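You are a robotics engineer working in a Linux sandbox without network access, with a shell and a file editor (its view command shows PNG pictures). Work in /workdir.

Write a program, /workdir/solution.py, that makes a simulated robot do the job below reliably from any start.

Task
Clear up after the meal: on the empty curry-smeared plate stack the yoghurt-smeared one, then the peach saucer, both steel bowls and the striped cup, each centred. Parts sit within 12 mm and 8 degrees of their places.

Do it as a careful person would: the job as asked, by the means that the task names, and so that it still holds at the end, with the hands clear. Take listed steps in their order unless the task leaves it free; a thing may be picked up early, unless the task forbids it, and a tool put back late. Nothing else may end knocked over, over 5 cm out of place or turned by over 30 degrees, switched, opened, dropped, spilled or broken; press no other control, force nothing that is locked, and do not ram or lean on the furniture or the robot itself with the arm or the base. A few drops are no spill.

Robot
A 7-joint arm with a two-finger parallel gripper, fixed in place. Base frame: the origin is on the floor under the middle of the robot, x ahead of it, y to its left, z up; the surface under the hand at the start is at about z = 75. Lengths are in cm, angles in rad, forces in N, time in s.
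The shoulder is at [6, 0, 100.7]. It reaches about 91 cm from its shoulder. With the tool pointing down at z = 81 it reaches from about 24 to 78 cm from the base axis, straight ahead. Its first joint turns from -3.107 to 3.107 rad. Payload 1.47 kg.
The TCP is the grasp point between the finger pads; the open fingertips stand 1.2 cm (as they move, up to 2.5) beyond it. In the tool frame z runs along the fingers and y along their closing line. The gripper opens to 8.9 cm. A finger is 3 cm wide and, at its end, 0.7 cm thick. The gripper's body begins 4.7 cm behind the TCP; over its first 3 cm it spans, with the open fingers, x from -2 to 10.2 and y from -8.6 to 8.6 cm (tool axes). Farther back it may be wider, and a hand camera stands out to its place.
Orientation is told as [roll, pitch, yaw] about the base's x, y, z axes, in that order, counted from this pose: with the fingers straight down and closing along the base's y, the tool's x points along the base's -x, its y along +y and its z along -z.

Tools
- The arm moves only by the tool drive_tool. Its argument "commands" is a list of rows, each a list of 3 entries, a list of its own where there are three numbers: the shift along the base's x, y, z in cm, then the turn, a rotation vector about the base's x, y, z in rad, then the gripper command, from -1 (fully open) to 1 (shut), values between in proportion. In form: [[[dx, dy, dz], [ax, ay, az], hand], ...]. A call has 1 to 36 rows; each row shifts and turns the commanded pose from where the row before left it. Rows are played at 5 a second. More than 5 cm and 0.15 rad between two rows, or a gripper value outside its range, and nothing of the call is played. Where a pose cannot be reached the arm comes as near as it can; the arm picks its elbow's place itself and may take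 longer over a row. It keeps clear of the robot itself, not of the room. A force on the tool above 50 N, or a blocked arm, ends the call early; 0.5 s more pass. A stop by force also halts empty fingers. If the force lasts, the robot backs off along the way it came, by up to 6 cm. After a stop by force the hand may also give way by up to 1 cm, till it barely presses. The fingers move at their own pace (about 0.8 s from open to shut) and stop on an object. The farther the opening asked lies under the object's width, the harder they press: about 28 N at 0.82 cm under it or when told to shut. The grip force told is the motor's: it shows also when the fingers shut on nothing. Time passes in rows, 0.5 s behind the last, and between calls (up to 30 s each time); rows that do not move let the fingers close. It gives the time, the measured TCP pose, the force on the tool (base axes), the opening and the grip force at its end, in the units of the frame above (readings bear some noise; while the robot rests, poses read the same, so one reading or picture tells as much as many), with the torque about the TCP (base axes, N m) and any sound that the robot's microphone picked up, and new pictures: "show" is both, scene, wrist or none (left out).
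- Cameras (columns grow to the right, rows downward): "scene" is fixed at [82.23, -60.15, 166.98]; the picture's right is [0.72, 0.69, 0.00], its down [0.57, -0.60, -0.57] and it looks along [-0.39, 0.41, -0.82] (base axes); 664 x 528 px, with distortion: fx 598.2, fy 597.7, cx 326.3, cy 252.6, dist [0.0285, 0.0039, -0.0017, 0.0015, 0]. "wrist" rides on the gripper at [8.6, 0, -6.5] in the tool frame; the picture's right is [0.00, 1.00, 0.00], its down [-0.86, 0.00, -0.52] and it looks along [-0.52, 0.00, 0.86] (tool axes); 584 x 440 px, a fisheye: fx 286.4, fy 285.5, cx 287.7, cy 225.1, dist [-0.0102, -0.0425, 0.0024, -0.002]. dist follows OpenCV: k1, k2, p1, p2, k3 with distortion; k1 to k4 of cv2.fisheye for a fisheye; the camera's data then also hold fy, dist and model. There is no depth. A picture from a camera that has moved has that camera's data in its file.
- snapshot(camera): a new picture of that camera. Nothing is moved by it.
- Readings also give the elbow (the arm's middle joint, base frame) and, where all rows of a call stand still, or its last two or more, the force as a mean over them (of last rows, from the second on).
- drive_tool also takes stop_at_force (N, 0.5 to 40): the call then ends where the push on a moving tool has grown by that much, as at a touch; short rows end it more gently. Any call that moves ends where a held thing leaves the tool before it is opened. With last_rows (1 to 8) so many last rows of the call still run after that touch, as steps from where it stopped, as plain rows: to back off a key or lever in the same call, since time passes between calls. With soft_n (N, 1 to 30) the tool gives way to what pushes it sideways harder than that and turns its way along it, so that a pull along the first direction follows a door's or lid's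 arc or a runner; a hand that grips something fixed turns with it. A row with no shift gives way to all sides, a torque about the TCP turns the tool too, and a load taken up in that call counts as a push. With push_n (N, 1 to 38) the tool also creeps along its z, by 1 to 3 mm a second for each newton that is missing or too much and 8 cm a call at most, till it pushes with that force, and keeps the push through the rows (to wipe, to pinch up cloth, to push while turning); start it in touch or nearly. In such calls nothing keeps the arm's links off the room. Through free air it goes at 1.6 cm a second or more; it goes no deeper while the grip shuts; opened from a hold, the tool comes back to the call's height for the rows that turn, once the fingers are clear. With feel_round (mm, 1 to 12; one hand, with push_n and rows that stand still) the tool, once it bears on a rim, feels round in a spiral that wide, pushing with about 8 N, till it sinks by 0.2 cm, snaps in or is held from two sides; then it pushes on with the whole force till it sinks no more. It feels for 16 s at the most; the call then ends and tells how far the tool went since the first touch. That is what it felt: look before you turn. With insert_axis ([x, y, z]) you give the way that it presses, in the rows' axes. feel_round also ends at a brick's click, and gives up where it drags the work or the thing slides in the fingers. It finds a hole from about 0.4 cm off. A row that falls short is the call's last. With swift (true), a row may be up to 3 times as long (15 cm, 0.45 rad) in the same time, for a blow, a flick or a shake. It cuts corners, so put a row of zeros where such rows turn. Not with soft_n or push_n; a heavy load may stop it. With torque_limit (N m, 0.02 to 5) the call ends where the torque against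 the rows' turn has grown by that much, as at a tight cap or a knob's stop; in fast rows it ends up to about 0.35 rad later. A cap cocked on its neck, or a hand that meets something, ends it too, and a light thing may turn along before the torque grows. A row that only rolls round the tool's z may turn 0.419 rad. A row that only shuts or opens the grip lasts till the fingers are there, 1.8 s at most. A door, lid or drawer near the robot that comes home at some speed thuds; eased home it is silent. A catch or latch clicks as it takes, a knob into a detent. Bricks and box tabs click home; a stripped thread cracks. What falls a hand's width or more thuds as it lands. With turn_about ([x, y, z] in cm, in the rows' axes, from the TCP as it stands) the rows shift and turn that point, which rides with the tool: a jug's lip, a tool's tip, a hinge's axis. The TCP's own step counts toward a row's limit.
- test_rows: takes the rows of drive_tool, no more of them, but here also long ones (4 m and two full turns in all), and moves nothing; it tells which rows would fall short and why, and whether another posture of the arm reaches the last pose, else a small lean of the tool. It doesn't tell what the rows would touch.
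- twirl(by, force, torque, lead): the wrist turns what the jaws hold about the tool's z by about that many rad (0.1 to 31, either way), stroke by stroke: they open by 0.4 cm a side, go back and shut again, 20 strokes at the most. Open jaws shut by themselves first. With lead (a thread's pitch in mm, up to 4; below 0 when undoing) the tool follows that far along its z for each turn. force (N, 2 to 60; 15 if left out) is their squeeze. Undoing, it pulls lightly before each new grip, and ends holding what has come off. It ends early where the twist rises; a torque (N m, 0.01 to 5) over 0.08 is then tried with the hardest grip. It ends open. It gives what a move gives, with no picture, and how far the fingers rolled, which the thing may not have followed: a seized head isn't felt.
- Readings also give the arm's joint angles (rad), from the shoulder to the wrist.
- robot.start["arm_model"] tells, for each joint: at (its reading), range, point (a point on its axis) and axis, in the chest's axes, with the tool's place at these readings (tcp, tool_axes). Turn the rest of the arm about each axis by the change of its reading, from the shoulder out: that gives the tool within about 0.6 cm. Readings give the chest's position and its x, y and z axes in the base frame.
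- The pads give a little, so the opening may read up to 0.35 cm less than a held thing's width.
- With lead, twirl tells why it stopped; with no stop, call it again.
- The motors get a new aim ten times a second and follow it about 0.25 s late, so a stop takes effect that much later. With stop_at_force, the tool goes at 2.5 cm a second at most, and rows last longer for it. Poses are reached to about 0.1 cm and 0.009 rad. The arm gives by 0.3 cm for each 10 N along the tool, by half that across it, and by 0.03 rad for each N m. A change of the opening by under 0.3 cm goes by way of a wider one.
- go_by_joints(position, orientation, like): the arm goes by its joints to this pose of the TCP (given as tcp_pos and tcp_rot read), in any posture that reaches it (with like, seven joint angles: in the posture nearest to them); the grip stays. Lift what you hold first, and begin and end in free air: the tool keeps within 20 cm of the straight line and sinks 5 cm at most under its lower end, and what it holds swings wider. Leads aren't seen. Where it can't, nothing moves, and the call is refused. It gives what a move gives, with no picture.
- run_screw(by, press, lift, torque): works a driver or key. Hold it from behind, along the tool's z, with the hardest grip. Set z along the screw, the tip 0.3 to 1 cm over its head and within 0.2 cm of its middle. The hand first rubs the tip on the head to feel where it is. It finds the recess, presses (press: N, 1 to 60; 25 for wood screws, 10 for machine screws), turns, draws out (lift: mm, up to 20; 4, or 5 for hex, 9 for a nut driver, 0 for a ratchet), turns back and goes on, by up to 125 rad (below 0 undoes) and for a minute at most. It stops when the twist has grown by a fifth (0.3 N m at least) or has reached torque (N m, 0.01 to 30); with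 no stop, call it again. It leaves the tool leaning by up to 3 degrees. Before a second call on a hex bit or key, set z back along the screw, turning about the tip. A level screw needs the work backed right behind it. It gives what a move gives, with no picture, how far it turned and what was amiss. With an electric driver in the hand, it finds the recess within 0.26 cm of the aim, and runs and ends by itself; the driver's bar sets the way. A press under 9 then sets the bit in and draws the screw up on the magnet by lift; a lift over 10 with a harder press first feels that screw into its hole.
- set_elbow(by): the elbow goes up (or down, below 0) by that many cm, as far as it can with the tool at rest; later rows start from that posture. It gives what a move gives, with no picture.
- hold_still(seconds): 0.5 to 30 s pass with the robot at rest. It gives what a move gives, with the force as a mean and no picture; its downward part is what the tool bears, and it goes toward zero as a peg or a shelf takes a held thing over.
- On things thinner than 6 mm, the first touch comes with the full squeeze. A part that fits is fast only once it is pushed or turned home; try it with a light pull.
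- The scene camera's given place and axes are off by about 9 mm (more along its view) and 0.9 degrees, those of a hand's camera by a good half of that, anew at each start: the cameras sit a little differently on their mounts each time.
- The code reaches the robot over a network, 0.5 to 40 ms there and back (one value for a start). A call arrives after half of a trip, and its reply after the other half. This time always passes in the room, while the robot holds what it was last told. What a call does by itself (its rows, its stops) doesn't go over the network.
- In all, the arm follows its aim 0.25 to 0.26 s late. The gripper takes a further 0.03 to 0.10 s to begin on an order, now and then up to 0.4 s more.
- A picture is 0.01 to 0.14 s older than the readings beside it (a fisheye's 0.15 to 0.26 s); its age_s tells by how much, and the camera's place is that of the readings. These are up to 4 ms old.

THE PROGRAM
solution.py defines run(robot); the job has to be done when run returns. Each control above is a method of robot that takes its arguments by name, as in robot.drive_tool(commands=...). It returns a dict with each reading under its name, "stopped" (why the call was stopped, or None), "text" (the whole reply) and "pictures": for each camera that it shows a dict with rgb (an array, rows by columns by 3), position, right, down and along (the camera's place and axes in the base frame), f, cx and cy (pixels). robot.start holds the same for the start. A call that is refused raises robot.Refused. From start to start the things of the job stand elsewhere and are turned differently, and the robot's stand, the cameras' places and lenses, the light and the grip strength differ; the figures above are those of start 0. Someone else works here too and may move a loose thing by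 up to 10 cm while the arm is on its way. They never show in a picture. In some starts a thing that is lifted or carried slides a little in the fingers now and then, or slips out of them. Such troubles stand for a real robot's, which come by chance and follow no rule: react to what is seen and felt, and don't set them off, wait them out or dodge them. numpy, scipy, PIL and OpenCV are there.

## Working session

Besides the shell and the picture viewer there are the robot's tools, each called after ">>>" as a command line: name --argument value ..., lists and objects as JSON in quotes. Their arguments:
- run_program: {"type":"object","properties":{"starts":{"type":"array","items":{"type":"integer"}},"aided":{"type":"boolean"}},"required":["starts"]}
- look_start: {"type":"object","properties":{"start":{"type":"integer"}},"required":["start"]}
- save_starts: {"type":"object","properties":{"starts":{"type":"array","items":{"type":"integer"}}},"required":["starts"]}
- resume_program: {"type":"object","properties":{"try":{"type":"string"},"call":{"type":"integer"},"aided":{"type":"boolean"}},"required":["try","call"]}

Start 0 reads:
time_s: 0.0
tcp_pos: [42.2, -19.01, 101.63]
tcp_rot: [0.0, 0.0, 0.0]
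contact_force: [0.3, 0.6, -0.4]
wrist_torque: [0.03, 0.0, 0.03]
finger_gap: 8.87
finger_force: 0.1
joint angles: [-0.77, -0.239, 0.26, 2.142, 0.065, 1.232, 2.602]
elbow: [5.37, 2.3, 130.32]
chest position: [0.01, -0.0, 100.7]
chest axes: [[1.0, 0.0, 0.0], [0.0, 1.0, 0.0], [0.0, 0.0, 1.0]]
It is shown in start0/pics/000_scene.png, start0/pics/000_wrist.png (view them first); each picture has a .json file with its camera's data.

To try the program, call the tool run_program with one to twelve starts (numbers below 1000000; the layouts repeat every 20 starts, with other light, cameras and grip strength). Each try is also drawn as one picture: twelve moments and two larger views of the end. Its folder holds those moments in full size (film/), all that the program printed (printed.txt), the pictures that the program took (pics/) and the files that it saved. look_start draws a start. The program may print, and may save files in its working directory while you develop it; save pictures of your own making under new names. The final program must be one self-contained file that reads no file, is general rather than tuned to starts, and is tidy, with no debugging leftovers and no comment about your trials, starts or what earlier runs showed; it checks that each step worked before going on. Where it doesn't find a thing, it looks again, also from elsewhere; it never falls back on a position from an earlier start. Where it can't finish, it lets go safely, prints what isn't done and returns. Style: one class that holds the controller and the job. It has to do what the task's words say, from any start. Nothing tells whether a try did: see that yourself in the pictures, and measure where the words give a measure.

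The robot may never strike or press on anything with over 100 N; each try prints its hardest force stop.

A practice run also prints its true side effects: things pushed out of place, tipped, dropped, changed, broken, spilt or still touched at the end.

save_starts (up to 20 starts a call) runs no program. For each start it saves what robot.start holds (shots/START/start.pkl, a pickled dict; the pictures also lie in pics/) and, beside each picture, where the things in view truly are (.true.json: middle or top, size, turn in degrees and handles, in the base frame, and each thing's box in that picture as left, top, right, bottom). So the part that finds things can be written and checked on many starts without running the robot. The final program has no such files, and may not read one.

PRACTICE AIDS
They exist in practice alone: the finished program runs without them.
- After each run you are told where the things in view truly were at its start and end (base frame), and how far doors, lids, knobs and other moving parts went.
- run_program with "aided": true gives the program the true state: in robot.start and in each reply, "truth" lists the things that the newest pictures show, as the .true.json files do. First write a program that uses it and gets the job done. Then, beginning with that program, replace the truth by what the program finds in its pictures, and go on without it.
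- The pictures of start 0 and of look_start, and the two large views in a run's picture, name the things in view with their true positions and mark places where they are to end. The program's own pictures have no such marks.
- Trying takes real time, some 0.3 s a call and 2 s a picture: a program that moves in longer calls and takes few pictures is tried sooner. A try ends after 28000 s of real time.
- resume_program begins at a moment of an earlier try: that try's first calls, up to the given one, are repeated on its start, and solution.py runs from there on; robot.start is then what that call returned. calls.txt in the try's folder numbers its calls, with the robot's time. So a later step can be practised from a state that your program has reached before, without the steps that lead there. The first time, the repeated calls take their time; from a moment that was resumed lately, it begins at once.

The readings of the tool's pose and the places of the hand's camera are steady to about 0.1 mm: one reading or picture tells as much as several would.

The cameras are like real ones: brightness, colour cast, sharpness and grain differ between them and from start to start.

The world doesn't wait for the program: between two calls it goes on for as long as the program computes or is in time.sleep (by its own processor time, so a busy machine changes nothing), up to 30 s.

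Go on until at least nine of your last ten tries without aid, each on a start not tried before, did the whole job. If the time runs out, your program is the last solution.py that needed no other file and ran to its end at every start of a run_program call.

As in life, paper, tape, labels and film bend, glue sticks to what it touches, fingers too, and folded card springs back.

```bash
cd /workdir; ls -laR . | head -50; cat start0/pics/*.json; nproc; free -g; python3 -c "import cv2,scipy,numpy;print(cv2.__version__,scipy.__version__,numpy.__version__)"; pip list 2>/dev/null
```

```text
.:
total 16
drwxr-xr-x  4 agent agent 4096 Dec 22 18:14 .
drwxr-xr-x 22 root  root  4096 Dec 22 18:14 ..
drwxr-xr-x  2 agent agent 4096 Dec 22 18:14 pics
drwxr-xr-x  3 agent agent 4096 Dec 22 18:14 start0

./pics:
total 8
drwxr-xr-x 2 agent agent 4096 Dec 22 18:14 .
drwxr-xr-x 4 agent agent 4096 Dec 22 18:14 ..

./start0:
total 12
drwxr-xr-x 3 agent agent 4096 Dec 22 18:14 .
drwxr-xr-x 4 agent agent 4096 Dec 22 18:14 ..
drwxr-xr-x 2 agent agent 4096 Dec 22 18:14 pics

./start0/pics:
total 816
drwxr-xr-x 2 agent agent   4096 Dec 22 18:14 .
drwxr-xr-x 3 agent agent   4096 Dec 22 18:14 ..
-rw-r--r-- 1 agent agent    274 Jan  1  1970 000_scene.json
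-rw-r--r-- 1 agent agent 461278 Jan  1  1970 000_scene.png
-rw-r--r-- 1 agent agent    271 Jan  1  1970 000_wrist.json
-rw-r--r-- 1 agent agent 353532 Jan  1  1970 000_wrist.png
{"position": [82.23, -60.15, 166.98], "right": [0.7235, 0.6903, 0.0], "down": [0.5687, -0.5961, -0.5668], "along": [-0.3913, 0.4101, -0.8238], "f": 598.2, "cx": 326.3, "cy": 252.6, "fy": 597.7, "dist": [0.0285, 0.0039, -0.0017, 0.0015, 0], "model": "radial", "age_s": 0.116}{"position": [33.66, -18.89, 108.07], "right": [-0.0007, 1.0, 0.0004], "down": [0.8559, 0.0004, 0.5171], "along": [0.5171, 0.0008, -0.8559], "f": 286.4, "cx": 287.7, "cy": 225.1, "fy": 285.5, "dist": [-0.0102, -0.0425, 0.0024, -0.002], "model": "fisheye", "age_s": 0.182}2
               total        used        free      shared  buff/cache   available
Mem:               3           0           3           0           0           3
Swap:              0           0           0
4.12.0 1.16.1 2.3.5
```

View /workdir/start0/pics/000_scene.png

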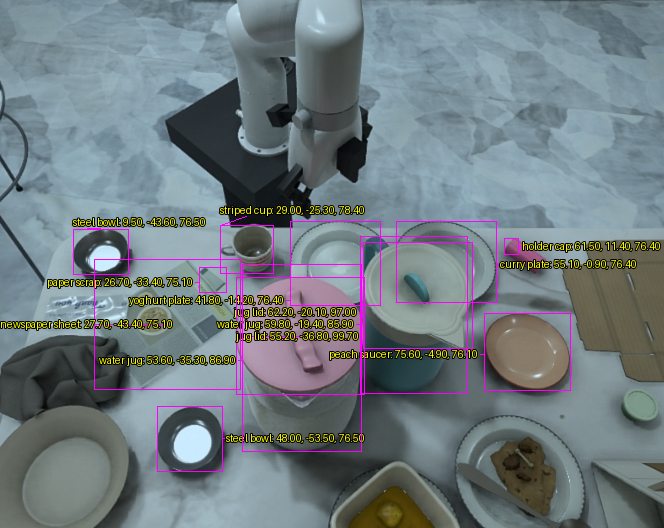

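View /workdir/start0/pics/000_wrist.png

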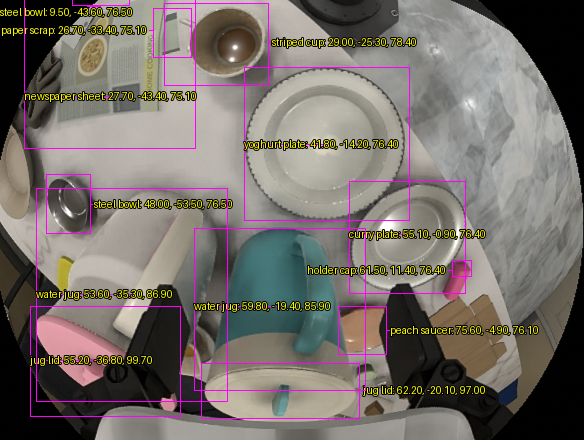

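>>> save_starts --starts '[0,1,2,3,4,5,6,7,8,9,10,11,12,13,14,15,16,17,18,19]'

```text
shots/0: start.pkl, pics/000_scene.true.json, pics/000_wrist.true.json
shots/1: start.pkl, pics/000_scene.true.json, pics/000_wrist.true.json
shots/2: start.pkl, pics/000_scene.true.json, pics/000_wrist.true.json
shots/3: start.pkl, pics/000_scene.true.json, pics/000_wrist.true.json
shots/4: start.pkl, pics/000_scene.true.json, pics/000_wrist.true.json
shots/5: start.pkl, pics/000_scene.true.json, pics/000_wrist.true.json
shots/6: start.pkl, pics/000_scene.true.json, pics/000_wrist.true.json
shots/7: start.pkl, pics/000_scene.true.json, pics/000_wrist.true.json
shots/8: start.pkl, pics/000_scene.true.json, pics/000_wrist.true.json
shots/9: start.pkl, pics/000_scene.true.json, pics/000_wrist.true.json
shots/10: start.pkl, pics/000_scene.true.json, pics/000_wrist.true.json
shots/11: start.pkl, pics/000_scene.true.json, pics/000_wrist.true.json
shots/12: start.pkl, pics/000_scene.true.json, pics/000_wrist.true.json
shots/13: start.pkl, pics/000_scene.true.json, pics/000_wrist.true.json
shots/14: start.pkl, pics/000_scene.true.json, pics/000_wrist.true.json
shots/15: start.pkl, pics/000_scene.true.json, pics/000_wrist.true.json
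shots/16: start.pkl, pics/000_scene.true.json, pics/000_wrist.true.json
shots/17: start.pkl, pics/000_scene.true.json, pics/000_wrist.true.json
shots/18: start.pkl, pics/000_scene.true.json, pics/000_wrist.true.json
shots/19: start.pkl, pics/000_scene.true.json, pics/000_wrist.true.json
```

```bash
cd /workdir; ls -R shots/0; cat shots/0/pics/*.true.json; python3 -c "
import pickle
d=pickle.load(open('shots/0/start.pkl','rb'))
for k,v in d.items():
    if k=='pictures':
        for c,p in v.items(): print(c,{a:(b if a!='rgb' else b.shape) for a,b in p.items()})
    else: print(k,v)
"
```

```text
shots/0:
pics
start.pkl

shots/0/pics:
000_scene.json
000_scene.png
000_scene.true.json
000_wrist.json
000_wrist.png
000_wrist.true.json
{"time_s": 0.0, "things": [{"name": "curry plate", "centre": [55.1, -0.9, 76.4], "size": [18.5, 18.5, 2.8], "yaw": -95.0, "tilt": 0, "foot_top_z": [75.0, 77.8], "box": [396, 221, 496, 302]}, {"name": "yoghurt plate", "centre": [41.8, -14.2, 76.4], "size": [18.5, 18.5, 2.8], "yaw": -60.0, "tilt": 0, "foot_top_z": [75.0, 77.8], "box": [290, 221, 380, 305]}, {"name": "peach saucer", "centre": [75.6, -4.9, 76.1], "size": [13.8, 13.8, 2.2], "yaw": -143.0, "tilt": 0, "foot_top_z": [75.0, 77.2], "box": [484, 313, 570, 390]}, {"name": "steel bowl", "centre": [9.5, -43.6, 76.5], "size": [9.6, 9.6, 3.0], "yaw": -125.0, "tilt": 0, "foot_top_z": [75.0, 78.0], "box": [73, 229, 128, 274]}, {"name": "steel bowl", "centre": [48.0, -53.5, 76.5], "size": [9.6, 9.6, 3.0], "yaw": -137.0, "tilt": 0, "foot_top_z": [75.0, 78.0], "box": [157, 406, 222, 471]}, {"name": "striped cup", "centre": [29.0, -25.3, 78.4], "size": [9.9, 7.2, 6.8], "yaw": -125.0, "tilt": 0, "foot_top_z": [75.0, 81.8], "box": [220, 225, 273, 273]}, {"name": "jug lid", "centre": [62.2, -20.1, 97.0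], "size": [18.2, 14.9, 2.9], "yaw": -17.0, "tilt": 0, "foot_top_z": [95.5, 98.4], "box": [363, 242, 472, 348]}, {"name": "jug lid", "centre": [55.2, -36.8, 99.7], "size": [16.2, 16.2, 3.2], "yaw": -43.0, "tilt": 0, "foot_top_z": [98.1, 101.3], "box": [236, 277, 364, 394]}, {"name": "water jug", "centre": [59.8, -19.4, 85.9], "size": [22.9, 15.0, 21.8], "yaw": -17.0, "tilt": 0, "foot_top_z": [75.0, 96.8], "handles": [[49.4, -16.2, 89.0]], "box": [360, 236, 467, 393]}, {"name": "water jug", "centre": [53.6, -35.3, 86.9], "size": [24.1, 16.6, 23.9], "yaw": -43.0, "tilt": 0, "foot_top_z": [75.0, 98.9], "handles": [[45.3, -27.6, 90.0]], "box": [242, 264, 361, 451]}, {"name": "paper scrap", "centre": [26.7, -33.4, 75.1], "corners": [[29.6, -35.2, 75.0], [29.3, -31.2, 75.0], [23.8, -31.7, 75.0], [24.2, -35.7, 75.0]], "top_z": 75.1, "own_corners": [[29.3, -31.2, 75.0], [23.8, -31.7, 75.0], [24.2, -35.7, 75.0], [29.6, -35.2, 75.0]], "lies_open": 1.0, "box": [199, 267, 226, 292]}, {"name": "newspaper sheet", "centre": [27.7, -43.4, 75.1], "corners": [[35.1, -54.1, 75.3], [36.8, -34.1, 75.1], [20.4, -32.8, 75.2], [18.7, -52.7, 75.0]], "top_z": 75.5, "own_corners": [[36.8, -34.1, 75.1], [20.4, -32.8, 75.2], [18.7, -52.7, 75.0], [35.1, -54.1, 75.3]], "lies_open": 1.0, "box": [94, 259, 240, 389]}, {"name": "holder cap", "centre": [61.5, 11.4, 76.4], "size": [2.9, 2.9, 1.1], "yaw": -94.0, "tilt": 90, "foot_top_z": [75.0, 77.9], "box": [504, 238, 518, 254]}]}{"time_s": 0.0, "things": [{"name": "curry plate", "centre": [55.1, -0.9, 76.4], "size": [18.5, 18.5, 2.8], "yaw": -95.0, "tilt": 0, "foot_top_z": [75.0, 77.8], "box": [349, 181, 465, 293]}, {"name": "yoghurt plate", "centre": [41.8, -14.2, 76.4], "size": [18.5, 18.5, 2.8], "yaw": -60.0, "tilt": 0, "foot_top_z": [75.0, 77.8], "box":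 [244, 67, 409, 220]}, {"name": "peach saucer", "centre": [75.6, -4.9, 76.1], "size": [13.8, 13.8, 2.2], "yaw": -143.0, "tilt": 0, "foot_top_z": [75.0, 77.2], "box": [338, 306, 386, 354]}, {"name": "steel bowl", "centre": [9.5, -43.6, 76.5], "size": [9.6, 9.6, 3.0], "yaw": -125.0, "tilt": 0, "foot_top_z": [75.0, 78.0], "box": [72, -36, 129, 5]}, {"name": "steel bowl", "centre": [48.0, -53.5, 76.5], "size": [9.6, 9.6, 3.0], "yaw": -137.0, "tilt": 0, "foot_top_z": [75.0, 78.0], "box": [46, 174, 90, 233]}, {"name": "striped cup", "centre": [29.0, -25.3, 78.4], "size": [9.9, 7.2, 6.8], "yaw": -125.0, "tilt": 0, "foot_top_z": [75.0, 81.8], "box": [164, 3, 268, 85]}, {"name": "jug lid", "centre": [62.2, -20.1, 97.0], "size": [18.2, 14.9, 2.9], "yaw": -17.0, "tilt": 0, "foot_top_z": [95.5, 98.4], "box": [201, 363, 359, 418]}, {"name": "jug lid", "centre": [55.2, -36.8, 99.7], "size": [16.2, 16.2, 3.2], "yaw": -43.0, "tilt": 0, "foot_top_z": [98.1, 101.3], "box": [30, 306, 180, 416]}, {"name": "water jug", "centre": [59.8, -19.4, 85.9], "size": [22.9, 15.0, 21.8], "yaw": -17.0, "tilt": 0, "foot_top_z": [75.0, 96.8], "handles": [[49.4, -16.2, 89.0]], "box": [194, 228, 365, 390]}, {"name": "water jug", "centre": [53.6, -35.3, 86.9], "size": [24.1, 16.6, 23.9], "yaw": -43.0, "tilt": 0, "foot_top_z": [75.0, 98.9], "handles": [[45.3, -27.6, 90.0]], "box": [36, 188, 227, 401]}, {"name": "paper scrap", "centre": [26.7, -33.4, 75.1], "corners": [[29.6, -35.2, 75.0], [29.3, -31.2, 75.0], [23.8, -31.7, 75.0], [24.2, -35.7, 75.0]], "top_z": 75.1, "own_corners": [[29.3, -31.2, 75.0], [23.8, -31.7, 75.0], [24.2, -35.7, 75.0], [29.6, -35.2, 75.0]], "lies_open": 1.0, "box": [153, 8, 191, 57]}, {"name": "newspaper sheet", "centre": [27.7, -43.4, 75.1], "corners": [[35.1, -54.1, 75.3], [36.8, -34.1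, 75.1], [20.4, -32.8, 75.2], [18.7, -52.7, 75.0]], "top_z": 75.5, "own_corners": [[36.8, -34.1, 75.1], [20.4, -32.8, 75.2], [18.7, -52.7, 75.0], [35.1, -54.1, 75.3]], "lies_open": 1.0, "box": [24, -20, 195, 148]}, {"name": "holder cap", "centre": [61.5, 11.4, 76.4], "size": [2.9, 2.9, 1.1], "yaw": -94.0, "tilt": 90, "foot_top_z": [75.0, 77.9], "box": [452, 260, 471, 276]}]}stopped None
text time_s: 0.0
tcp_pos: [42.2, -19.01, 101.63]
tcp_rot: [0.0, 0.0, 0.0]
contact_force: [0.3, 0.6, -0.4]
wrist_torque: [0.03, 0.0, 0.03]
finger_gap: 8.87
finger_force: 0.1
joint angles: [-0.77, -0.239, 0.26, 2.142, 0.065, 1.232, 2.602]
elbow: [5.37, 2.3, 130.32]
chest position: [0.01, -0.0, 100.7]
chest axes: [[1.0, 0.0, 0.0], [0.0, 1.0, 0.0], [0.0, 0.0, 1.0]]
time_s 0.0
tcp_pos [42.2, -19.01, 101.63]
tcp_rot [0.0, 0.0, 0.0]
contact_force [0.3, 0.6, -0.4]
wrist_torque [0.03, 0.0, 0.03]
finger_gap 8.87
finger_force 0.1
joint angles [-0.77, -0.239, 0.26, 2.142, 0.065, 1.232, 2.602]
elbow [5.37, 2.3, 130.32]
chest position [0.01, -0.0, 100.7]
chest axes [[1.0, 0.0, 0.0], [0.0, 1.0, 0.0], [0.0, 0.0, 1.0]]
scene {'position': array([ 82.23, -60.15, 166.98]), 'right': array([0.7235, 0.6903, 0.    ]), 'down': array([ 0.5687, -0.5961, -0.5668]), 'along': array([-0.3913,  0.4101, -0.8238]), 'f': 598.2, 'cx': 326.3, 'cy': 252.6, 'fy': 597.7, 'dist': array([ 0.0285,  0.0039, -0.0017,  0.0015,  0.    ]), 'model': 'radial', 'age_s': 0.116, 'rgb': (528, 664, 3)}
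wrist {'position': array([ 33.66, -18.89, 108.07]), 'right': array([-7.e-04,  1.e+00,  4.e-04]), 'down': array([8.559e-01, 4.000e-04, 5.171e-01]), 'along': array([ 5.171e-01,  8.000e-04, -8.559e-01]), 'f': 286.4, 'cx': 287.7, 'cy': 225.1, 'fy': 285.5, 'dist': array([-0.0102, -0.0425,  0.0024, -0.002 ]), 'model': 'fisheye', 'age_s': 0.182, 'rgb': (440, 584, 3)}
arm_model {'at': [-0.77039, -0.23946, 0.26005, 2.14134, 0.06458, 1.23255, 2.60263], 'range': [[-3.05433, 3.05433], [-2.02458, 2.05949], [-3.05433, 3.05433], [-0.05236, 3.15905], [-3.05433, 3.05433], [-1.65806, 3.10669], [-3.05433, 3.05433]], 'point': [[6.0, 0.0, 0.0], [6.0, 0.0, 0.0], [1.01, 4.84, 28.46], [5.49, 2.37, 29.67], [35.68, -15.1, 25.6], [35.68, -15.1, 25.6], [42.2, -19.0, 15.9]], 'axis': [[0.0, 0.0, 1.0], [0.6964, 0.7176, 0.0], [-0.1702, 0.1651, 0.9715], [0.4938, 0.8674, -0.061], [0.8096, -0.4842, -0.3319], [0.5133, 0.8582, 0.0], [0.0, 0.0, -1.0]], 'slides': [False, False, False, False, False, False, False], 'tcp': [42.2, -19.0, 0.92], 'tool_axes': [[-1.0, 0.0, 0.0], [0.0, 1.0, 0.0], [0.0, 0.0, -1.0]]}
```

```bash
cd /workdir; mkdir -p v; cat > mont.py <<'E'
import pickle,cv2,numpy as np,json
for g in range(5):
    ims=[]
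    for s in range(g*4,g*4+4):
        d=pickle.load(open(f'shots/{s}/start.pkl','rb'))
        im=d['pictures']['scene']['rgb'][:,:,::-1].copy()
        im=cv2.resize(im,(800,int(800*im.shape[0]/im.shape[1])),interpolation=cv2.INTER_CUBIC)
        c=np.zeros((640,800,3),np.uint8); c[:min(640,im.shape[0])]=im[:640]
        cv2.putText(c,str(s),(5,25),0,1,(0,255,255),2)
        ims.append(c)
    cv2.imwrite(f'v/m{g}.png',np.vstack([np.hstack(ims[:2]),np.hstack(ims[2:])]))
for s in range(20):
    d=pickle.load(open(f'shots/{s}/start.pkl','rb'))
    p=d['pictures']['scene']
    print(s,d['tcp_pos'],d['tcp_rot'],p['position'],p['along'],p['f'],p['rgb'].shape,d['pictures']['wrist']['rgb'].shape,d['pictures']['wrist']['f'],d['chest position'])
    T={}
    for c in ('scene','wrist'):
        for t in json.load(open(f'shots/{s}/pics/000_{c}.true.json'))['things']:
            T[(t['name'],tuple(t['centre']))]=t
    for k,t in T.items():
        print('    ',t['name'],t['centre'],t.get('size'),t.get('yaw'),t.get('foot_top_z'))
E
python3 mont.py
```

```text
0 [42.2, -19.01, 101.63] [0.0, 0.0, 0.0] [ 82.23 -60.15 166.98] [-0.3913  0.4101 -0.8238] 598.2 (528, 664, 3) (440, 584, 3) 286.4 [0.01, -0.0, 100.7]
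     curry plate [55.1, -0.9, 76.4] [18.5, 18.5, 2.8] -95.0 [75.0, 77.8]
     yoghurt plate [41.8, -14.2, 76.4] [18.5, 18.5, 2.8] -60.0 [75.0, 77.8]
     peach saucer [75.6, -4.9, 76.1] [13.8, 13.8, 2.2] -143.0 [75.0, 77.2]
     steel bowl [9.5, -43.6, 76.5] [9.6, 9.6, 3.0] -125.0 [75.0, 78.0]
     steel bowl [48.0, -53.5, 76.5] [9.6, 9.6, 3.0] -137.0 [75.0, 78.0]
     striped cup [29.0, -25.3, 78.4] [9.9, 7.2, 6.8] -125.0 [75.0, 81.8]
     jug lid [62.2, -20.1, 97.0] [18.2, 14.9, 2.9] -17.0 [95.5, 98.4]
     jug lid [55.2, -36.8, 99.7] [16.2, 16.2, 3.2] -43.0 [98.1, 101.3]
     water jug [59.8, -19.4, 85.9] [22.9, 15.0, 21.8] -17.0 [75.0, 96.8]
     water jug [53.6, -35.3, 86.9] [24.1, 16.6, 23.9] -43.0 [75.0, 98.9]
     paper scrap [26.7, -33.4, 75.1] None None None
     newspaper sheet [27.7, -43.4, 75.1] None None None
     holder cap [61.5, 11.4, 76.4] [2.9, 2.9, 1.1] -94.0 [75.0, 77.9]
1 [44.71, -11.81, 109.59] [0.0, 0.0, 0.0] [ 18.82  35.67 159.36] [ 0.2388 -0.6036 -0.7607] 625.2 (528, 664, 3) (440, 584, 3) 286.4 [-0.01, -0.0, 100.71]
     curry plate [51.5, -4.4, 76.4] [18.5, 18.5, 2.8] -95.0 [75.0, 77.8]
     yoghurt plate [38.3, -17.7, 76.4] [18.5, 18.5, 2.8] -60.0 [75.0, 77.8]
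     peach saucer [70.8, -5.4, 76.1] [13.8, 13.8, 2.2] -118.0 [75.0, 77.2]
     steel bowl [7.2, -48.8, 76.5] [9.6, 9.6, 3.0] -135.0 [75.0, 78.0]
     steel bowl [41.8, -54.2, 76.5] [9.6, 9.6, 3.0] -145.0 [75.0, 78.0]
     striped cup [25.5, -28.9, 78.4] [9.9, 7.2, 6.8] -125.0 [75.0, 81.8]
     jug lid [58.7, -23.7, 97.0] [18.2, 14.9, 2.9] -17.0 [95.5, 98.4]
     water jug [56.3, -22.9, 85.9] [22.9, 15.0, 21.8] -17.0 [75.0, 96.8]
     jug lid [51.7, -40.4, 99.7] [16.2, 16.2, 3.2] -43.0 [98.1, 101.3]
     water jug [50.1, -38.8, 86.9] [24.1, 16.6, 23.9] -43.0 [75.0, 98.9]
     holder cap [58.0, 7.9, 76.4] [2.9, 2.9, 1.1] -94.0 [75.0, 77.9]
     toothpick holder [61.4, 7.8, 76.4] [2.9, 2.9, 6.2] -91.0 [75.0, 77.9]
2 [36.57, 13.24, 103.25] [0.0, 0.0, 0.0] [111.33  31.28 196.43] [-0.5716 -0.1205 -0.8116] 727.9 (528, 664, 3) (440, 584, 3) 286.4 [0.0, 0.01, 100.69]
     curry plate [29.6, 38.3, 76.4] [18.5, 18.5, 2.8] -50.0 [75.0, 77.8]
     yoghurt plate [29.6, 19.5, 76.4] [18.5, 18.5, 2.8] -15.0 [75.0, 77.8]
     peach saucer [42.8, 50.8, 76.1] [13.8, 13.8, 2.2] -91.0 [75.0, 77.2]
     steel bowl [28.8, -24.9, 76.5] [9.6, 9.6, 3.0] -78.0 [75.0, 78.0]
     steel bowl [63.1, -3.8, 76.5] [9.6, 9.6, 3.0] -106.0 [75.0, 78.0]
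     striped cup [26.6, 2.7, 78.4] [9.9, 7.2, 6.8] -85.0 [75.0, 81.8]
     jug lid [55.1, 13.0, 99.7] [16.2, 16.2, 3.2] 2.0 [98.1, 101.3]
     jug lid [48.2, 29.8, 97.0] [18.2, 14.9, 2.9] 28.0 [95.5, 98.4]
     water jug [52.9, 12.9, 86.9] [24.1, 16.6, 23.9] 2.0 [75.0, 98.9]
     water jug [46.0, 28.6, 85.9] [22.9, 15.0, 21.8] 28.0 [75.0, 96.8]
     paper scrap [32.5, -4.7, 75.1] None None None
     newspaper sheet [40.3, -11.1, 75.1] None None None
3 [12.87, 43.06, 102.97] [0.0, 0.0, 0.0] [124.52  21.35 181.04] [-0.6989 -0.0794 -0.7108] 727.9 (528, 664, 3) (440, 584, 3) 286.4 [0.01, -0.01, 100.69]
     curry plate [29.6, 33.3, 76.4] [18.5, 18.5, 2.8] -50.0 [75.0, 77.8]
     yoghurt plate [29.6, 14.5, 76.4] [18.5, 18.5, 2.8] -15.0 [75.0, 77.8]
     peach saucer [41.8, 45.9, 76.1] [13.8, 13.8, 2.2] -81.0 [75.0, 77.2]
     steel bowl [28.3, -28.7, 76.5] [9.6, 9.6, 3.0] -86.0 [75.0, 78.0]
     steel bowl [58.4, -8.4, 76.5] [9.6, 9.6, 3.0] -84.0 [75.0, 78.0]
     striped cup [28.4, -2.4, 78.4] [9.9, 7.2, 6.8] -80.0 [75.0, 81.8]
     holder cap [25.5, 46.6, 76.4] [2.9, 2.9, 1.1] -49.0 [75.0, 77.9]
     toothpick holder [27.9, 48.9, 76.4] [2.9, 2.9, 6.2] -46.0 [75.0, 77.9]
     pizza box left front ear [25.7, 64.1, 75.1] None None None
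     jug lid [48.2, 24.8, 97.0] [18.2, 14.9, 2.9] 28.0 [95.5, 98.4]
     pizza box inner wall [37.5, 58.1, 75.1] None None None
     pizza box wall top [37.5, 61.0, 75.1] None None None
     water jug [46.0, 23.6, 85.9] [22.9, 15.0, 21.8] 28.0 [75.0, 96.8]
     pizza box front wall [37.5, 64.0, 75.1] None None None
4 [37.62, 10.8, 110.14] [0.0, 0.0, 0.0] [146.87  -2.   218.13] [-0.6409  0.0675 -0.7646] 727.9 (528, 664, 3) (440, 584, 3) 286.4 [0.01, -0.02, 100.7]
     curry plate [29.6, 33.3, 76.4] [18.5, 18.5, 2.8] -50.0 [75.0, 77.8]
     yoghurt plate [29.6, 14.5, 76.4] [18.5, 18.5, 2.8] -15.0 [75.0, 77.8]
     peach saucer [42.7, 45.4, 76.1] [13.8, 13.8, 2.2] -99.0 [75.0, 77.2]
     steel bowl [27.2, -27.3, 76.5] [9.6, 9.6, 3.0] -93.0 [75.0, 78.0]
     steel bowl [64.3, -8.2, 76.5] [9.6, 9.6, 3.0] -93.0 [75.0, 78.0]
     striped cup [28.6, -2.9, 78.4] [9.9, 7.2, 6.8] -91.0 [75.0, 81.8]
     jug lid [55.1, 8.0, 99.7] [16.2, 16.2, 3.2] 2.0 [98.1, 101.3]
     jug lid [48.2, 24.8, 97.0] [18.2, 14.9, 2.9] 28.0 [95.5, 98.4]
     water jug [46.0, 23.6, 85.9] [22.9, 15.0, 21.8] 28.0 [75.0, 96.8]
     water jug [52.9, 7.9, 86.9] [24.1, 16.6, 23.9] 2.0 [75.0, 98.9]
     paper scrap [32.5, -9.7, 75.1] None None None
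     newspaper sheet [40.3, -16.1, 75.1] None None None
5 [33.64, 14.76, 104.98] [0.0, 0.0, 0.0] [  33.46 -150.95  184.11] [ 0.0922  0.8019 -0.5903] 727.9 (528, 664, 3) (440, 584, 3) 286.4 [0.0, 0.0, 100.7]
     curry plate [65.7, 2.6, 76.4] [18.5, 18.5, 2.8] -95.0 [75.0, 77.8]
     yoghurt plate [52.4, -10.6, 76.4] [18.5, 18.5, 2.8] -60.0 [75.0, 77.8]
     peach saucer [86.4, 0.4, 76.1] [13.8, 13.8, 2.2] -139.0 [75.0, 77.2]
     steel bowl [21.7, -37.8, 76.5] [9.6, 9.6, 3.0] -135.0 [75.0, 78.0]
     steel bowl [57.9, -48.3, 76.5] [9.6, 9.6, 3.0] -132.0 [75.0, 78.0]
     striped cup [39.6, -21.8, 78.4] [9.9, 7.2, 6.8] -125.0 [75.0, 81.8]
6 [40.73, -34.14, 99.4] [0.0, 0.0, 0.0] [121.93  31.48 169.07] [-0.6032 -0.4011 -0.6894] 727.9 (528, 664, 3) (440, 584, 3) 286.4 [-0.0, 0.0, 100.69]
     curry plate [51.5, -4.5, 76.4] [18.5, 18.5, 2.8] -95.0 [75.0, 77.8]
     yoghurt plate [38.3, -17.7, 76.4] [18.5, 18.5, 2.8] -60.0 [75.0, 77.8]
     peach saucer [70.2, -6.7, 76.1] [13.8, 13.8, 2.2] -128.0 [75.0, 77.2]
     steel bowl [8.6, -45.8, 76.5] [9.6, 9.6, 3.0] -137.0 [75.0, 78.0]
     steel bowl [47.2, -60.2, 76.5] [9.6, 9.6, 3.0] 29.0 [75.0, 78.0]
     striped cup [25.5, -28.9, 78.4] [9.9, 7.2, 6.8] -125.0 [75.0, 81.8]
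     jug lid [51.7, -40.4, 99.7] [16.2, 16.2, 3.2] -43.0 [98.1, 101.3]
     water jug [50.1, -38.9, 86.9] [24.1, 16.6, 23.9] -43.0 [75.0, 98.9]
     jug lid [58.7, -23.7, 97.0] [18.2, 14.9, 2.9] -17.0 [95.5, 98.4]
     water jug [56.3, -22.9, 85.9] [22.9, 15.0, 21.8] -17.0 [75.0, 96.8]
     paper scrap [23.2, -37.0, 75.1] None None None
     newspaper sheet [24.2, -46.9, 75.1] None None None
     potato piece [72.8, -44.1, 77.7] [3.7, 3.1, 3.6] -173.0 [75.9, 79.5]
     food tub [74.5, -45.5, 78.8] [13.6, 12.7, 6.6] -97.0 [75.5, 82.1]
     chicken piece [73.5, -47.6, 77.6] [3.2, 2.5, 3.4] -73.0 [75.9, 79.3]
     plastic wrapper [13.2, -55.5, 75.2] None None None
7 [41.93, 31.6, 101.51] [0.0, -0.001, 0.0] [ 81.27 -21.76 162.01] [-0.4916  0.3534 -0.7959] 583.0 (528, 664, 3) (440, 584, 3) 286.4 [-0.01, 0.01, 100.7]
     curry plate [29.6, 38.3, 76.4] [18.5, 18.5, 2.8] -50.0 [75.0, 77.8]
     yoghurt plate [29.6, 19.5, 76.4] [18.5, 18.5, 2.8] -15.0 [75.0, 77.8]
     peach saucer [44.0, 50.6, 76.1] [13.8, 13.8, 2.2] -93.0 [75.0, 77.2]
     steel bowl [29.1, -24.4, 76.5] [9.6, 9.6, 3.0] -97.0 [75.0, 78.0]
     steel bowl [54.6, -2.8, 76.5] [9.6, 9.6, 3.0] -88.0 [75.0, 78.0]
     striped cup [28.4, 2.5, 78.4] [9.9, 7.2, 6.8] -84.0 [75.0, 81.8]
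     jug lid [48.2, 29.8, 97.0] [18.2, 14.9, 2.9] 28.0 [95.5, 98.4]
     water jug [46.0, 28.6, 85.9] [22.9, 15.0, 21.8] 28.0 [75.0, 96.8]
     jug lid [55.1, 13.0, 99.7] [16.2, 16.2, 3.2] 2.0 [98.1, 101.3]
     water jug [52.9, 12.9, 86.9] [24.1, 16.6, 23.9] 2.0 [75.0, 98.9]
     holder cap [25.5, 51.6, 76.4] [2.9, 2.9, 1.1] -49.0 [75.0, 77.9]
     chicken scrap [63.0, 46.8, 76.5] [2.6, 1.2, 0.7] -117.0 [76.0, 77.0]
     chicken scrap [65.1, 44.1, 76.7] [2.6, 2.2, 1.1] -70.0 [76.0, 77.4]
     toothpick holder [27.9, 53.9, 76.4] [2.9, 2.9, 6.2] -46.0 [75.0, 77.9]
     chicken bone [64.5, 46.1, 76.6] [3.3, 0.6, 0.6] -142.0 [76.2, 77.0]
     chicken scrap [67.2, 45.5, 76.5] [2.3, 1.0, 0.8] -105.0 [76.0, 77.1]
8 [37.42, 11.5, 104.62] [0.0, 0.0, 0.0] [ 91.06  36.27 166.07] [-0.5497 -0.254  -0.7958] 665.3 (528, 664, 3) (440, 584, 3) 286.4 [-0.0, -0.01, 100.71]
     curry plate [29.6, 33.3, 76.4] [18.5, 18.5, 2.8] -50.0 [75.0, 77.8]
     yoghurt plate [29.6, 14.5, 76.4] [18.5, 18.5, 2.8] -15.0 [75.0, 77.8]
     peach saucer [45.0, 46.4, 76.1] [13.8, 13.8, 2.2] -79.0 [75.0, 77.2]
     steel bowl [28.9, -30.7, 76.5] [9.6, 9.6, 3.0] -107.0 [75.0, 78.0]
     steel bowl [66.6, -8.3, 76.5] [9.6, 9.6, 3.0] -103.0 [75.0, 78.0]
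     striped cup [28.4, -2.4, 78.4] [9.9, 7.2, 6.8] -80.0 [75.0, 81.8]
     jug lid [48.2, 24.8, 97.0] [18.2, 14.9, 2.9] 28.0 [95.5, 98.4]
     jug lid [55.1, 8.0, 99.7] [16.2, 16.2, 3.2] 2.0 [98.1, 101.3]
     water jug [46.0, 23.6, 85.9] [22.9, 15.0, 21.8] 28.0 [75.0, 96.8]
     water jug [52.9, 7.9, 86.9] [24.1, 16.6, 23.9] 2.0 [75.0, 98.9]
     paper scrap [32.5, -9.7, 75.1] None None None
     newspaper sheet [40.3, -16.1, 75.1] None None None
9 [6.97, 36.88, 107.25] [0.0, 0.0, 0.0] [ 89.51  37.53 164.67] [-0.5662 -0.2004 -0.7995] 686.8 (528, 664, 3) (440, 584, 3) 286.4 [0.01, 0.01, 100.71]
     curry plate [29.6, 38.3, 76.4] [18.5, 18.5, 2.8] -50.0 [75.0, 77.8]
     yoghurt plate [29.6, 19.5, 76.4] [18.5, 18.5, 2.8] -15.0 [75.0, 77.8]
     peach saucer [46.9, 51.1, 76.1] [13.8, 13.8, 2.2] -90.0 [75.0, 77.2]
     steel bowl [27.5, -22.8, 76.5] [9.6, 9.6, 3.0] -80.0 [75.0, 78.0]
     steel bowl [61.4, -2.7, 76.5] [9.6, 9.6, 3.0] -92.0 [75.0, 78.0]
     striped cup [28.4, 2.6, 78.4] [9.9, 7.2, 6.8] -80.0 [75.0, 81.8]
     holder cap [25.5, 51.6, 76.4] [2.9, 2.9, 1.1] -49.0 [75.0, 77.9]
     toothpick holder [27.9, 53.9, 76.4] [2.9, 2.9, 6.2] -46.0 [75.0, 77.9]
     jug lid [48.2, 29.8, 97.0] [18.2, 14.9, 2.9] 28.0 [95.5, 98.4]
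10 [40.25, 8.73, 103.39] [0.0, 0.0, 0.0] [ -8.97  77.74 141.42] [ 0.4996 -0.5864 -0.6376] 578.0 (528, 664, 3) (440, 584, 3) 286.4 [-0.0, 0.0, 100.71]
     curry plate [29.6, 38.3, 76.4] [18.5, 18.5, 2.8] -50.0 [75.0, 77.8]
     yoghurt plate [29.6, 19.5, 76.4] [18.5, 18.5, 2.8] -15.0 [75.0, 77.8]
     peach saucer [45.7, 50.8, 76.1] [13.8, 13.8, 2.2] -92.0 [75.0, 77.2]
     steel bowl [28.4, -21.9, 76.5] [9.6, 9.6, 3.0] -91.0 [75.0, 78.0]
     steel bowl [57.4, -2.8, 76.5] [9.6, 9.6, 3.0] -88.0 [75.0, 78.0]
     striped cup [28.4, 2.6, 78.4] [9.9, 7.2, 6.8] -80.0 [75.0, 81.8]
     jug lid [55.1, 13.0, 99.7] [16.2, 16.2, 3.2] 2.0 [98.1, 101.3]
     jug lid [48.2, 29.8, 97.0] [18.2, 14.9, 2.9] 28.0 [95.5, 98.4]
     water jug [52.9, 12.9, 86.9] [24.1, 16.6, 23.9] 2.0 [75.0, 98.9]
     water jug [46.0, 28.6, 85.9] [22.9, 15.0, 21.8] 28.0 [75.0, 96.8]
     paper scrap [32.5, -4.7, 75.1] None None None
     newspaper sheet [40.3, -11.1, 75.1] None None None
     plastic wrapper [38.6, -25.0, 75.2] None None None
     potato piece [72.7, 25.3, 77.7] [3.7, 3.1, 3.6] -128.0 [75.9, 79.5]
11 [43.8, 27.41, 107.09] [0.0, 0.0, 0.0] [  45.71 -107.64  179.22] [-0.0183  0.678  -0.7348] 727.9 (528, 664, 3) (440, 584, 3) 286.4 [0.01, -0.0, 100.7]
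     curry plate [58.6, 2.6, 76.4] [18.5, 18.5, 2.8] -95.0 [75.0, 77.8]
     yoghurt plate [45.4, -10.6, 76.4] [18.5, 18.5, 2.8] -60.0 [75.0, 77.8]
     peach saucer [79.6, 0.5, 76.1] [13.8, 13.8, 2.2] -126.0 [75.0, 77.2]
     steel bowl [14.6, -39.9, 76.5] [9.6, 9.6, 3.0] -134.0 [75.0, 78.0]
     steel bowl [49.6, -48.7, 76.5] [9.6, 9.6, 3.0] -135.0 [75.0, 78.0]
     striped cup [32.5, -21.8, 78.4] [9.9, 7.2, 6.8] -125.0 [75.0, 81.8]
     holder cap [65.1, 15.0, 76.4] [2.9, 2.9, 1.1] -94.0 [75.0, 77.9]
     toothpick holder [68.4, 14.9, 76.4] [2.9, 2.9, 6.2] -91.0 [75.0, 77.9]
12 [42.36, 25.59, 106.12] [0.0, 0.0, 0.0] [116.84 -57.43 190.5 ] [-0.5552  0.2897 -0.7797] 727.9 (528, 664, 3) (440, 584, 3) 286.4 [-0.0, -0.0, 100.68]
     curry plate [55.1, -0.9, 76.4] [18.5, 18.5, 2.8] -95.0 [75.0, 77.8]
     yoghurt plate [41.8, -14.2, 76.4] [18.5, 18.5, 2.8] -60.0 [75.0, 77.8]
     peach saucer [76.4, -4.2, 76.1] [13.8, 13.8, 2.2] -140.0 [75.0, 77.2]
     steel bowl [9.8, -44.0, 76.5] [9.6, 9.6, 3.0] -143.0 [75.0, 78.0]
     steel bowl [48.2, -53.6, 76.5] [9.6, 9.6, 3.0] -26.0 [75.0, 78.0]
     striped cup [28.1, -24.5, 78.4] [9.9, 7.2, 6.8] -127.0 [75.0, 81.8]
     holder cap [61.5, 11.4, 76.4] [2.9, 2.9, 1.1] -94.0 [75.0, 77.9]
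     toothpick holder [64.9, 11.4, 76.4] [2.9, 2.9, 6.2] -91.0 [75.0, 77.9]
     pizza box left front ear [74.1, 23.6, 75.1] None None None
13 [46.09, 4.04, 105.09] [0.0, 0.0, 0.0] [-51.24 -69.65 159.43] [ 0.7479  0.2998 -0.5923] 727.9 (528, 664, 3) (440, 584, 3) 286.4 [0.0, -0.01, 100.71]
     curry plate [58.6, -4.4, 76.4] [18.5, 18.5, 2.8] -95.0 [75.0, 77.8]
     yoghurt plate [45.4, -17.7, 76.4] [18.5, 18.5, 2.8] -60.0 [75.0, 77.8]
     peach saucer [76.7, -7.2, 76.1] [13.8, 13.8, 2.2] -135.0 [75.0, 77.2]
     steel bowl [14.4, -48.0, 76.5] [9.6, 9.6, 3.0] -131.0 [75.0, 78.0]
     steel bowl [47.8, -54.7, 76.5] [9.6, 9.6, 3.0] 43.0 [75.0, 78.0]
     striped cup [32.5, -28.9, 78.4] [9.9, 7.2, 6.8] -125.0 [75.0, 81.8]
     jug lid [65.8, -23.7, 97.0] [18.2, 14.9, 2.9] -17.0 [95.5, 98.4]
     holder cap [65.1, 7.9, 76.4] [2.9, 2.9, 1.1] -94.0 [75.0, 77.9]
     toothpick holder [68.4, 7.8, 76.4] [2.9, 2.9, 6.2] -91.0 [75.0, 77.9]
     water jug [63.4, -22.9, 85.9] [22.9, 15.0, 21.8] -17.0 [75.0, 96.8]
14 [36.1, 29.0, 109.29] [0.001, -0.002, 0.0] [ -4.59  44.06 167.65] [ 0.3724 -0.2712 -0.8876] 642.1 (528, 664, 3) (440, 584, 3) 286.4 [-0.0, -0.01, 100.71]
     curry plate [29.6, 33.3, 76.4] [18.5, 18.5, 2.8] -50.0 [75.0, 77.8]
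     yoghurt plate [29.6, 14.5, 76.4] [18.5, 18.5, 2.8] -15.0 [75.0, 77.8]
     peach saucer [44.0, 45.7, 76.1] [13.8, 13.8, 2.2] -83.0 [75.0, 77.2]
     steel bowl [28.4, -30.0, 76.5] [9.6, 9.6, 3.0] -78.0 [75.0, 78.0]
     steel bowl [59.1, -8.1, 76.5] [9.6, 9.6, 3.0] -98.0 [75.0, 78.0]
     striped cup [28.4, -2.4, 78.4] [9.9, 7.2, 6.8] -80.0 [75.0, 81.8]
     jug lid [48.2, 24.8, 97.0] [18.2, 14.9, 2.9] 28.0 [95.5, 98.4]
     water jug [46.0, 23.6, 85.9] [22.9, 15.0, 21.8] 28.0 [75.0, 96.8]
     jug lid [55.1, 8.0, 99.7] [16.2, 16.2, 3.2] 2.0 [98.1, 101.3]
     water jug [52.9, 7.9, 86.9] [24.1, 16.6, 23.9] 2.0 [75.0, 98.9]
     holder cap [25.5, 46.6, 76.4] [2.9, 2.9, 1.1] -49.0 [75.0, 77.9]
     toothpick holder [27.9, 48.9, 76.4] [2.9, 2.9, 6.2] -46.0 [75.0, 77.9]
     chicken scrap [63.0, 41.8, 76.5] [2.6, 1.2, 0.7] -117.0 [76.0, 77.0]
     pizza box inner wall [37.5, 58.1, 75.1] None None None
     chicken scrap [65.1, 39.1, 76.7] [2.6, 2.2, 1.1] -70.0 [76.0, 77.4]
     chicken bone [64.5, 41.1, 76.6] [3.3, 0.6, 0.6] -142.0 [76.2, 77.0]
15 [45.59, 8.08, 100.13] [0.0, 0.0, 0.0] [ 68.47 -59.36 167.7 ] [-0.3446  0.4333 -0.8328] 594.1 (528, 664, 3) (440, 584, 3) 286.4 [0.0, 0.0, 100.72]
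     curry plate [48.0, -0.9, 76.4] [18.5, 18.5, 2.8] -95.0 [75.0, 77.8]
     yoghurt plate [34.8, -14.2, 76.4] [18.5, 18.5, 2.8] -60.0 [75.0, 77.8]
     peach saucer [67.8, -2.5, 76.1] [13.8, 13.8, 2.2] -129.0 [75.0, 77.2]
     steel bowl [3.0, -44.1, 76.5] [9.6, 9.6, 3.0] -132.0 [75.0, 78.0]
     steel bowl [37.2, -47.5, 76.5] [9.6, 9.6, 3.0] -132.0 [75.0, 78.0]
     striped cup [22.2, -25.1, 78.4] [9.9, 7.2, 6.8] -132.0 [75.0, 81.8]
     holder cap [54.5, 11.4, 76.4] [2.9, 2.9, 1.1] -94.0 [75.0, 77.9]
     toothpick holder [57.8, 11.4, 76.4] [2.9, 2.9, 6.2] -91.0 [75.0, 77.9]
     jug lid [55.2, -20.1, 97.0] [18.2, 14.9, 2.9] -17.0 [95.5, 98.4]
     water jug [52.7, -19.4, 85.9] [22.9, 15.0, 21.8] -17.0 [75.0, 96.8]
     pizza box inner wall [71.1, 11.0, 75.1] None None None
     pizza box left front ear [67.0, 23.6, 75.1] None None None
     pizza box wall top [73.2, 13.1, 75.1] None None None
     pizza box front wall [75.3, 15.2, 75.1] None None None
16 [7.31, -36.39, 105.69] [0.0, 0.0, 0.0] [ 86.51   7.54 138.4 ] [-0.6332 -0.4811 -0.6063] 587.0 (528, 664, 3) (440, 584, 3) 286.4 [0.01, -0.01, 100.71]
     curry plate [43.3, -29.6, 76.4] [18.5, 18.5, 2.8] -140.0 [75.0, 77.8]
     yoghurt plate [24.5, -29.6, 76.4] [18.5, 18.5, 2.8] -105.0 [75.0, 77.8]
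     peach saucer [55.6, -44.4, 76.1] [13.8, 13.8, 2.2] 179.0 [75.0, 77.2]
     steel bowl [-17.6, -28.1, 76.5] [9.6, 9.6, 3.0] 174.0 [75.0, 78.0]
     steel bowl [0.2, -56.7, 76.5] [9.6, 9.6, 3.0] 179.0 [75.0, 78.0]
     striped cup [7.6, -28.4, 78.4] [9.9, 7.2, 6.8] -170.0 [75.0, 81.8]
     jug lid [18.0, -55.1, 99.7] [16.2, 16.2, 3.2] -88.0 [98.1, 101.3]
     water jug [17.9, -52.9, 86.9] [24.1, 16.6, 23.9] -88.0 [75.0, 98.9]
     jug lid [34.7, -48.3, 97.0] [18.2, 14.9, 2.9] -62.0 [95.5, 98.4]
     paper scrap [0.2, -32.5, 75.1] None None None
     newspaper sheet [-6.1, -40.3, 75.1] None None None
     water jug [33.6, -46.0, 85.9] [22.9, 15.0, 21.8] -62.0 [75.0, 96.8]
     plastic wrapper [-20.0, -38.6, 75.2] None None None
     bread cloth [-20.6, -50.9, 76.1] None None None
17 [43.83, -14.81, 105.11] [0.0, 0.0, 0.0] [ 93.53 -55.84 157.66] [-0.5469  0.4145 -0.7274] 628.0 (528, 664, 3) (440, 584, 3) 286.4 [-0.0, 0.0, 100.7]
     curry plate [51.5, 2.6, 76.4] [18.5, 18.5, 2.8] -95.0 [75.0, 77.8]
     yoghurt plate [38.3, -10.6, 76.4] [18.5, 18.5, 2.8] -60.0 [75.0, 77.8]
     peach saucer [72.6, -1.1, 76.1] [13.8, 13.8, 2.2] -143.0 [75.0, 77.2]
     steel bowl [7.1, -41.9, 76.5] [9.6, 9.6, 3.0] -138.0 [75.0, 78.0]
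     steel bowl [44.1, -49.4, 76.5] [9.6, 9.6, 3.0] -151.0 [75.0, 78.0]
     striped cup [25.5, -21.8, 78.4] [9.9, 7.2, 6.8] -125.0 [75.0, 81.8]
     jug lid [58.7, -16.6, 97.0] [18.2, 14.9, 2.9] -17.0 [95.5, 98.4]
     jug lid [51.7, -33.3, 99.7] [16.2, 16.2, 3.2] -43.0 [98.1, 101.3]
     water jug [56.3, -15.8, 85.9] [22.9, 15.0, 21.8] -17.0 [75.0, 96.8]
     water jug [50.1, -31.8, 86.9] [24.1, 16.6, 23.9] -43.0 [75.0, 98.9]
     paper scrap [23.2, -29.9, 75.1] None None None
     holder cap [58.0, 14.9, 76.4] [2.9, 2.9, 1.1] -94.0 [75.0, 77.9]
     newspaper sheet [24.2, -39.9, 75.1] None None None
     toothpick holder [61.4, 14.9, 76.4] [2.9, 2.9, 6.2] -91.0 [75.0, 77.9]
18 [10.89, 36.7, 105.6] [0.0, 0.0, 0.0] [ 22.88 -62.93 136.63] [ 0.1472  0.7907 -0.5943] 524.5 (528, 664, 3) (440, 584, 3) 286.4 [0.0, 0.0, 100.69]
     curry plate [29.6, 38.3, 76.4] [18.5, 18.5, 2.8] -50.0 [75.0, 77.8]
     yoghurt plate [29.6, 19.5, 76.4] [18.5, 18.5, 2.8] -15.0 [75.0, 77.8]
     peach saucer [41.7, 51.0, 76.1] [13.8, 13.8, 2.2] -98.0 [75.0, 77.2]
     steel bowl [29.2, -22.5, 76.5] [9.6, 9.6, 3.0] -88.0 [75.0, 78.0]
     steel bowl [58.2, -4.6, 76.5] [9.6, 9.6, 3.0] -88.0 [75.0, 78.0]
     striped cup [27.4, 2.3, 78.4] [9.9, 7.2, 6.8] -84.0 [75.0, 81.8]
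     holder cap [25.5, 51.6, 76.4] [2.9, 2.9, 1.1] -49.0 [75.0, 77.9]
     jug lid [48.2, 29.8, 97.0] [18.2, 14.9, 2.9] 28.0 [95.5, 98.4]
     toothpick holder [27.9, 53.9, 76.4] [2.9, 2.9, 6.2] -46.0 [75.0, 77.9]
     water jug [46.0, 28.6, 85.9] [22.9, 15.0, 21.8] 28.0 [75.0, 96.8]
19 [36.25, 12.94, 110.12] [0.0, 0.0, 0.0] [-33.   -58.21 135.82] [ 0.744   0.3136 -0.59  ] 528.1 (528, 664, 3) (440, 584, 3) 286.4 [0.01, 0.01, 100.7]
     curry plate [51.5, -4.5, 76.4] [18.5, 18.5, 2.8] -95.0 [75.0, 77.8]
     yoghurt plate [38.3, -17.7, 76.4] [18.5, 18.5, 2.8] -60.0 [75.0, 77.8]
     peach saucer [70.4, -6.6, 76.1] [13.8, 13.8, 2.2] -131.0 [75.0, 77.2]
     steel bowl [6.9, -47.9, 76.5] [9.6, 9.6, 3.0] -136.0 [75.0, 78.0]
     steel bowl [45.1, -58.8, 76.5] [9.6, 9.6, 3.0] -128.0 [75.0, 78.0]
     striped cup [25.5, -28.9, 78.4] [9.9, 7.2, 6.8] -125.0 [75.0, 81.8]
     holder cap [58.0, 7.9, 76.4] [2.9, 2.9, 1.1] -94.0 [75.0, 77.9]
     toothpick holder [61.4, 7.8, 76.4] [2.9, 2.9, 6.2] -91.0 [75.0, 77.9]
     jug lid [58.7, -23.7, 97.0] [18.2, 14.9, 2.9] -17.0 [95.5, 98.4]
```

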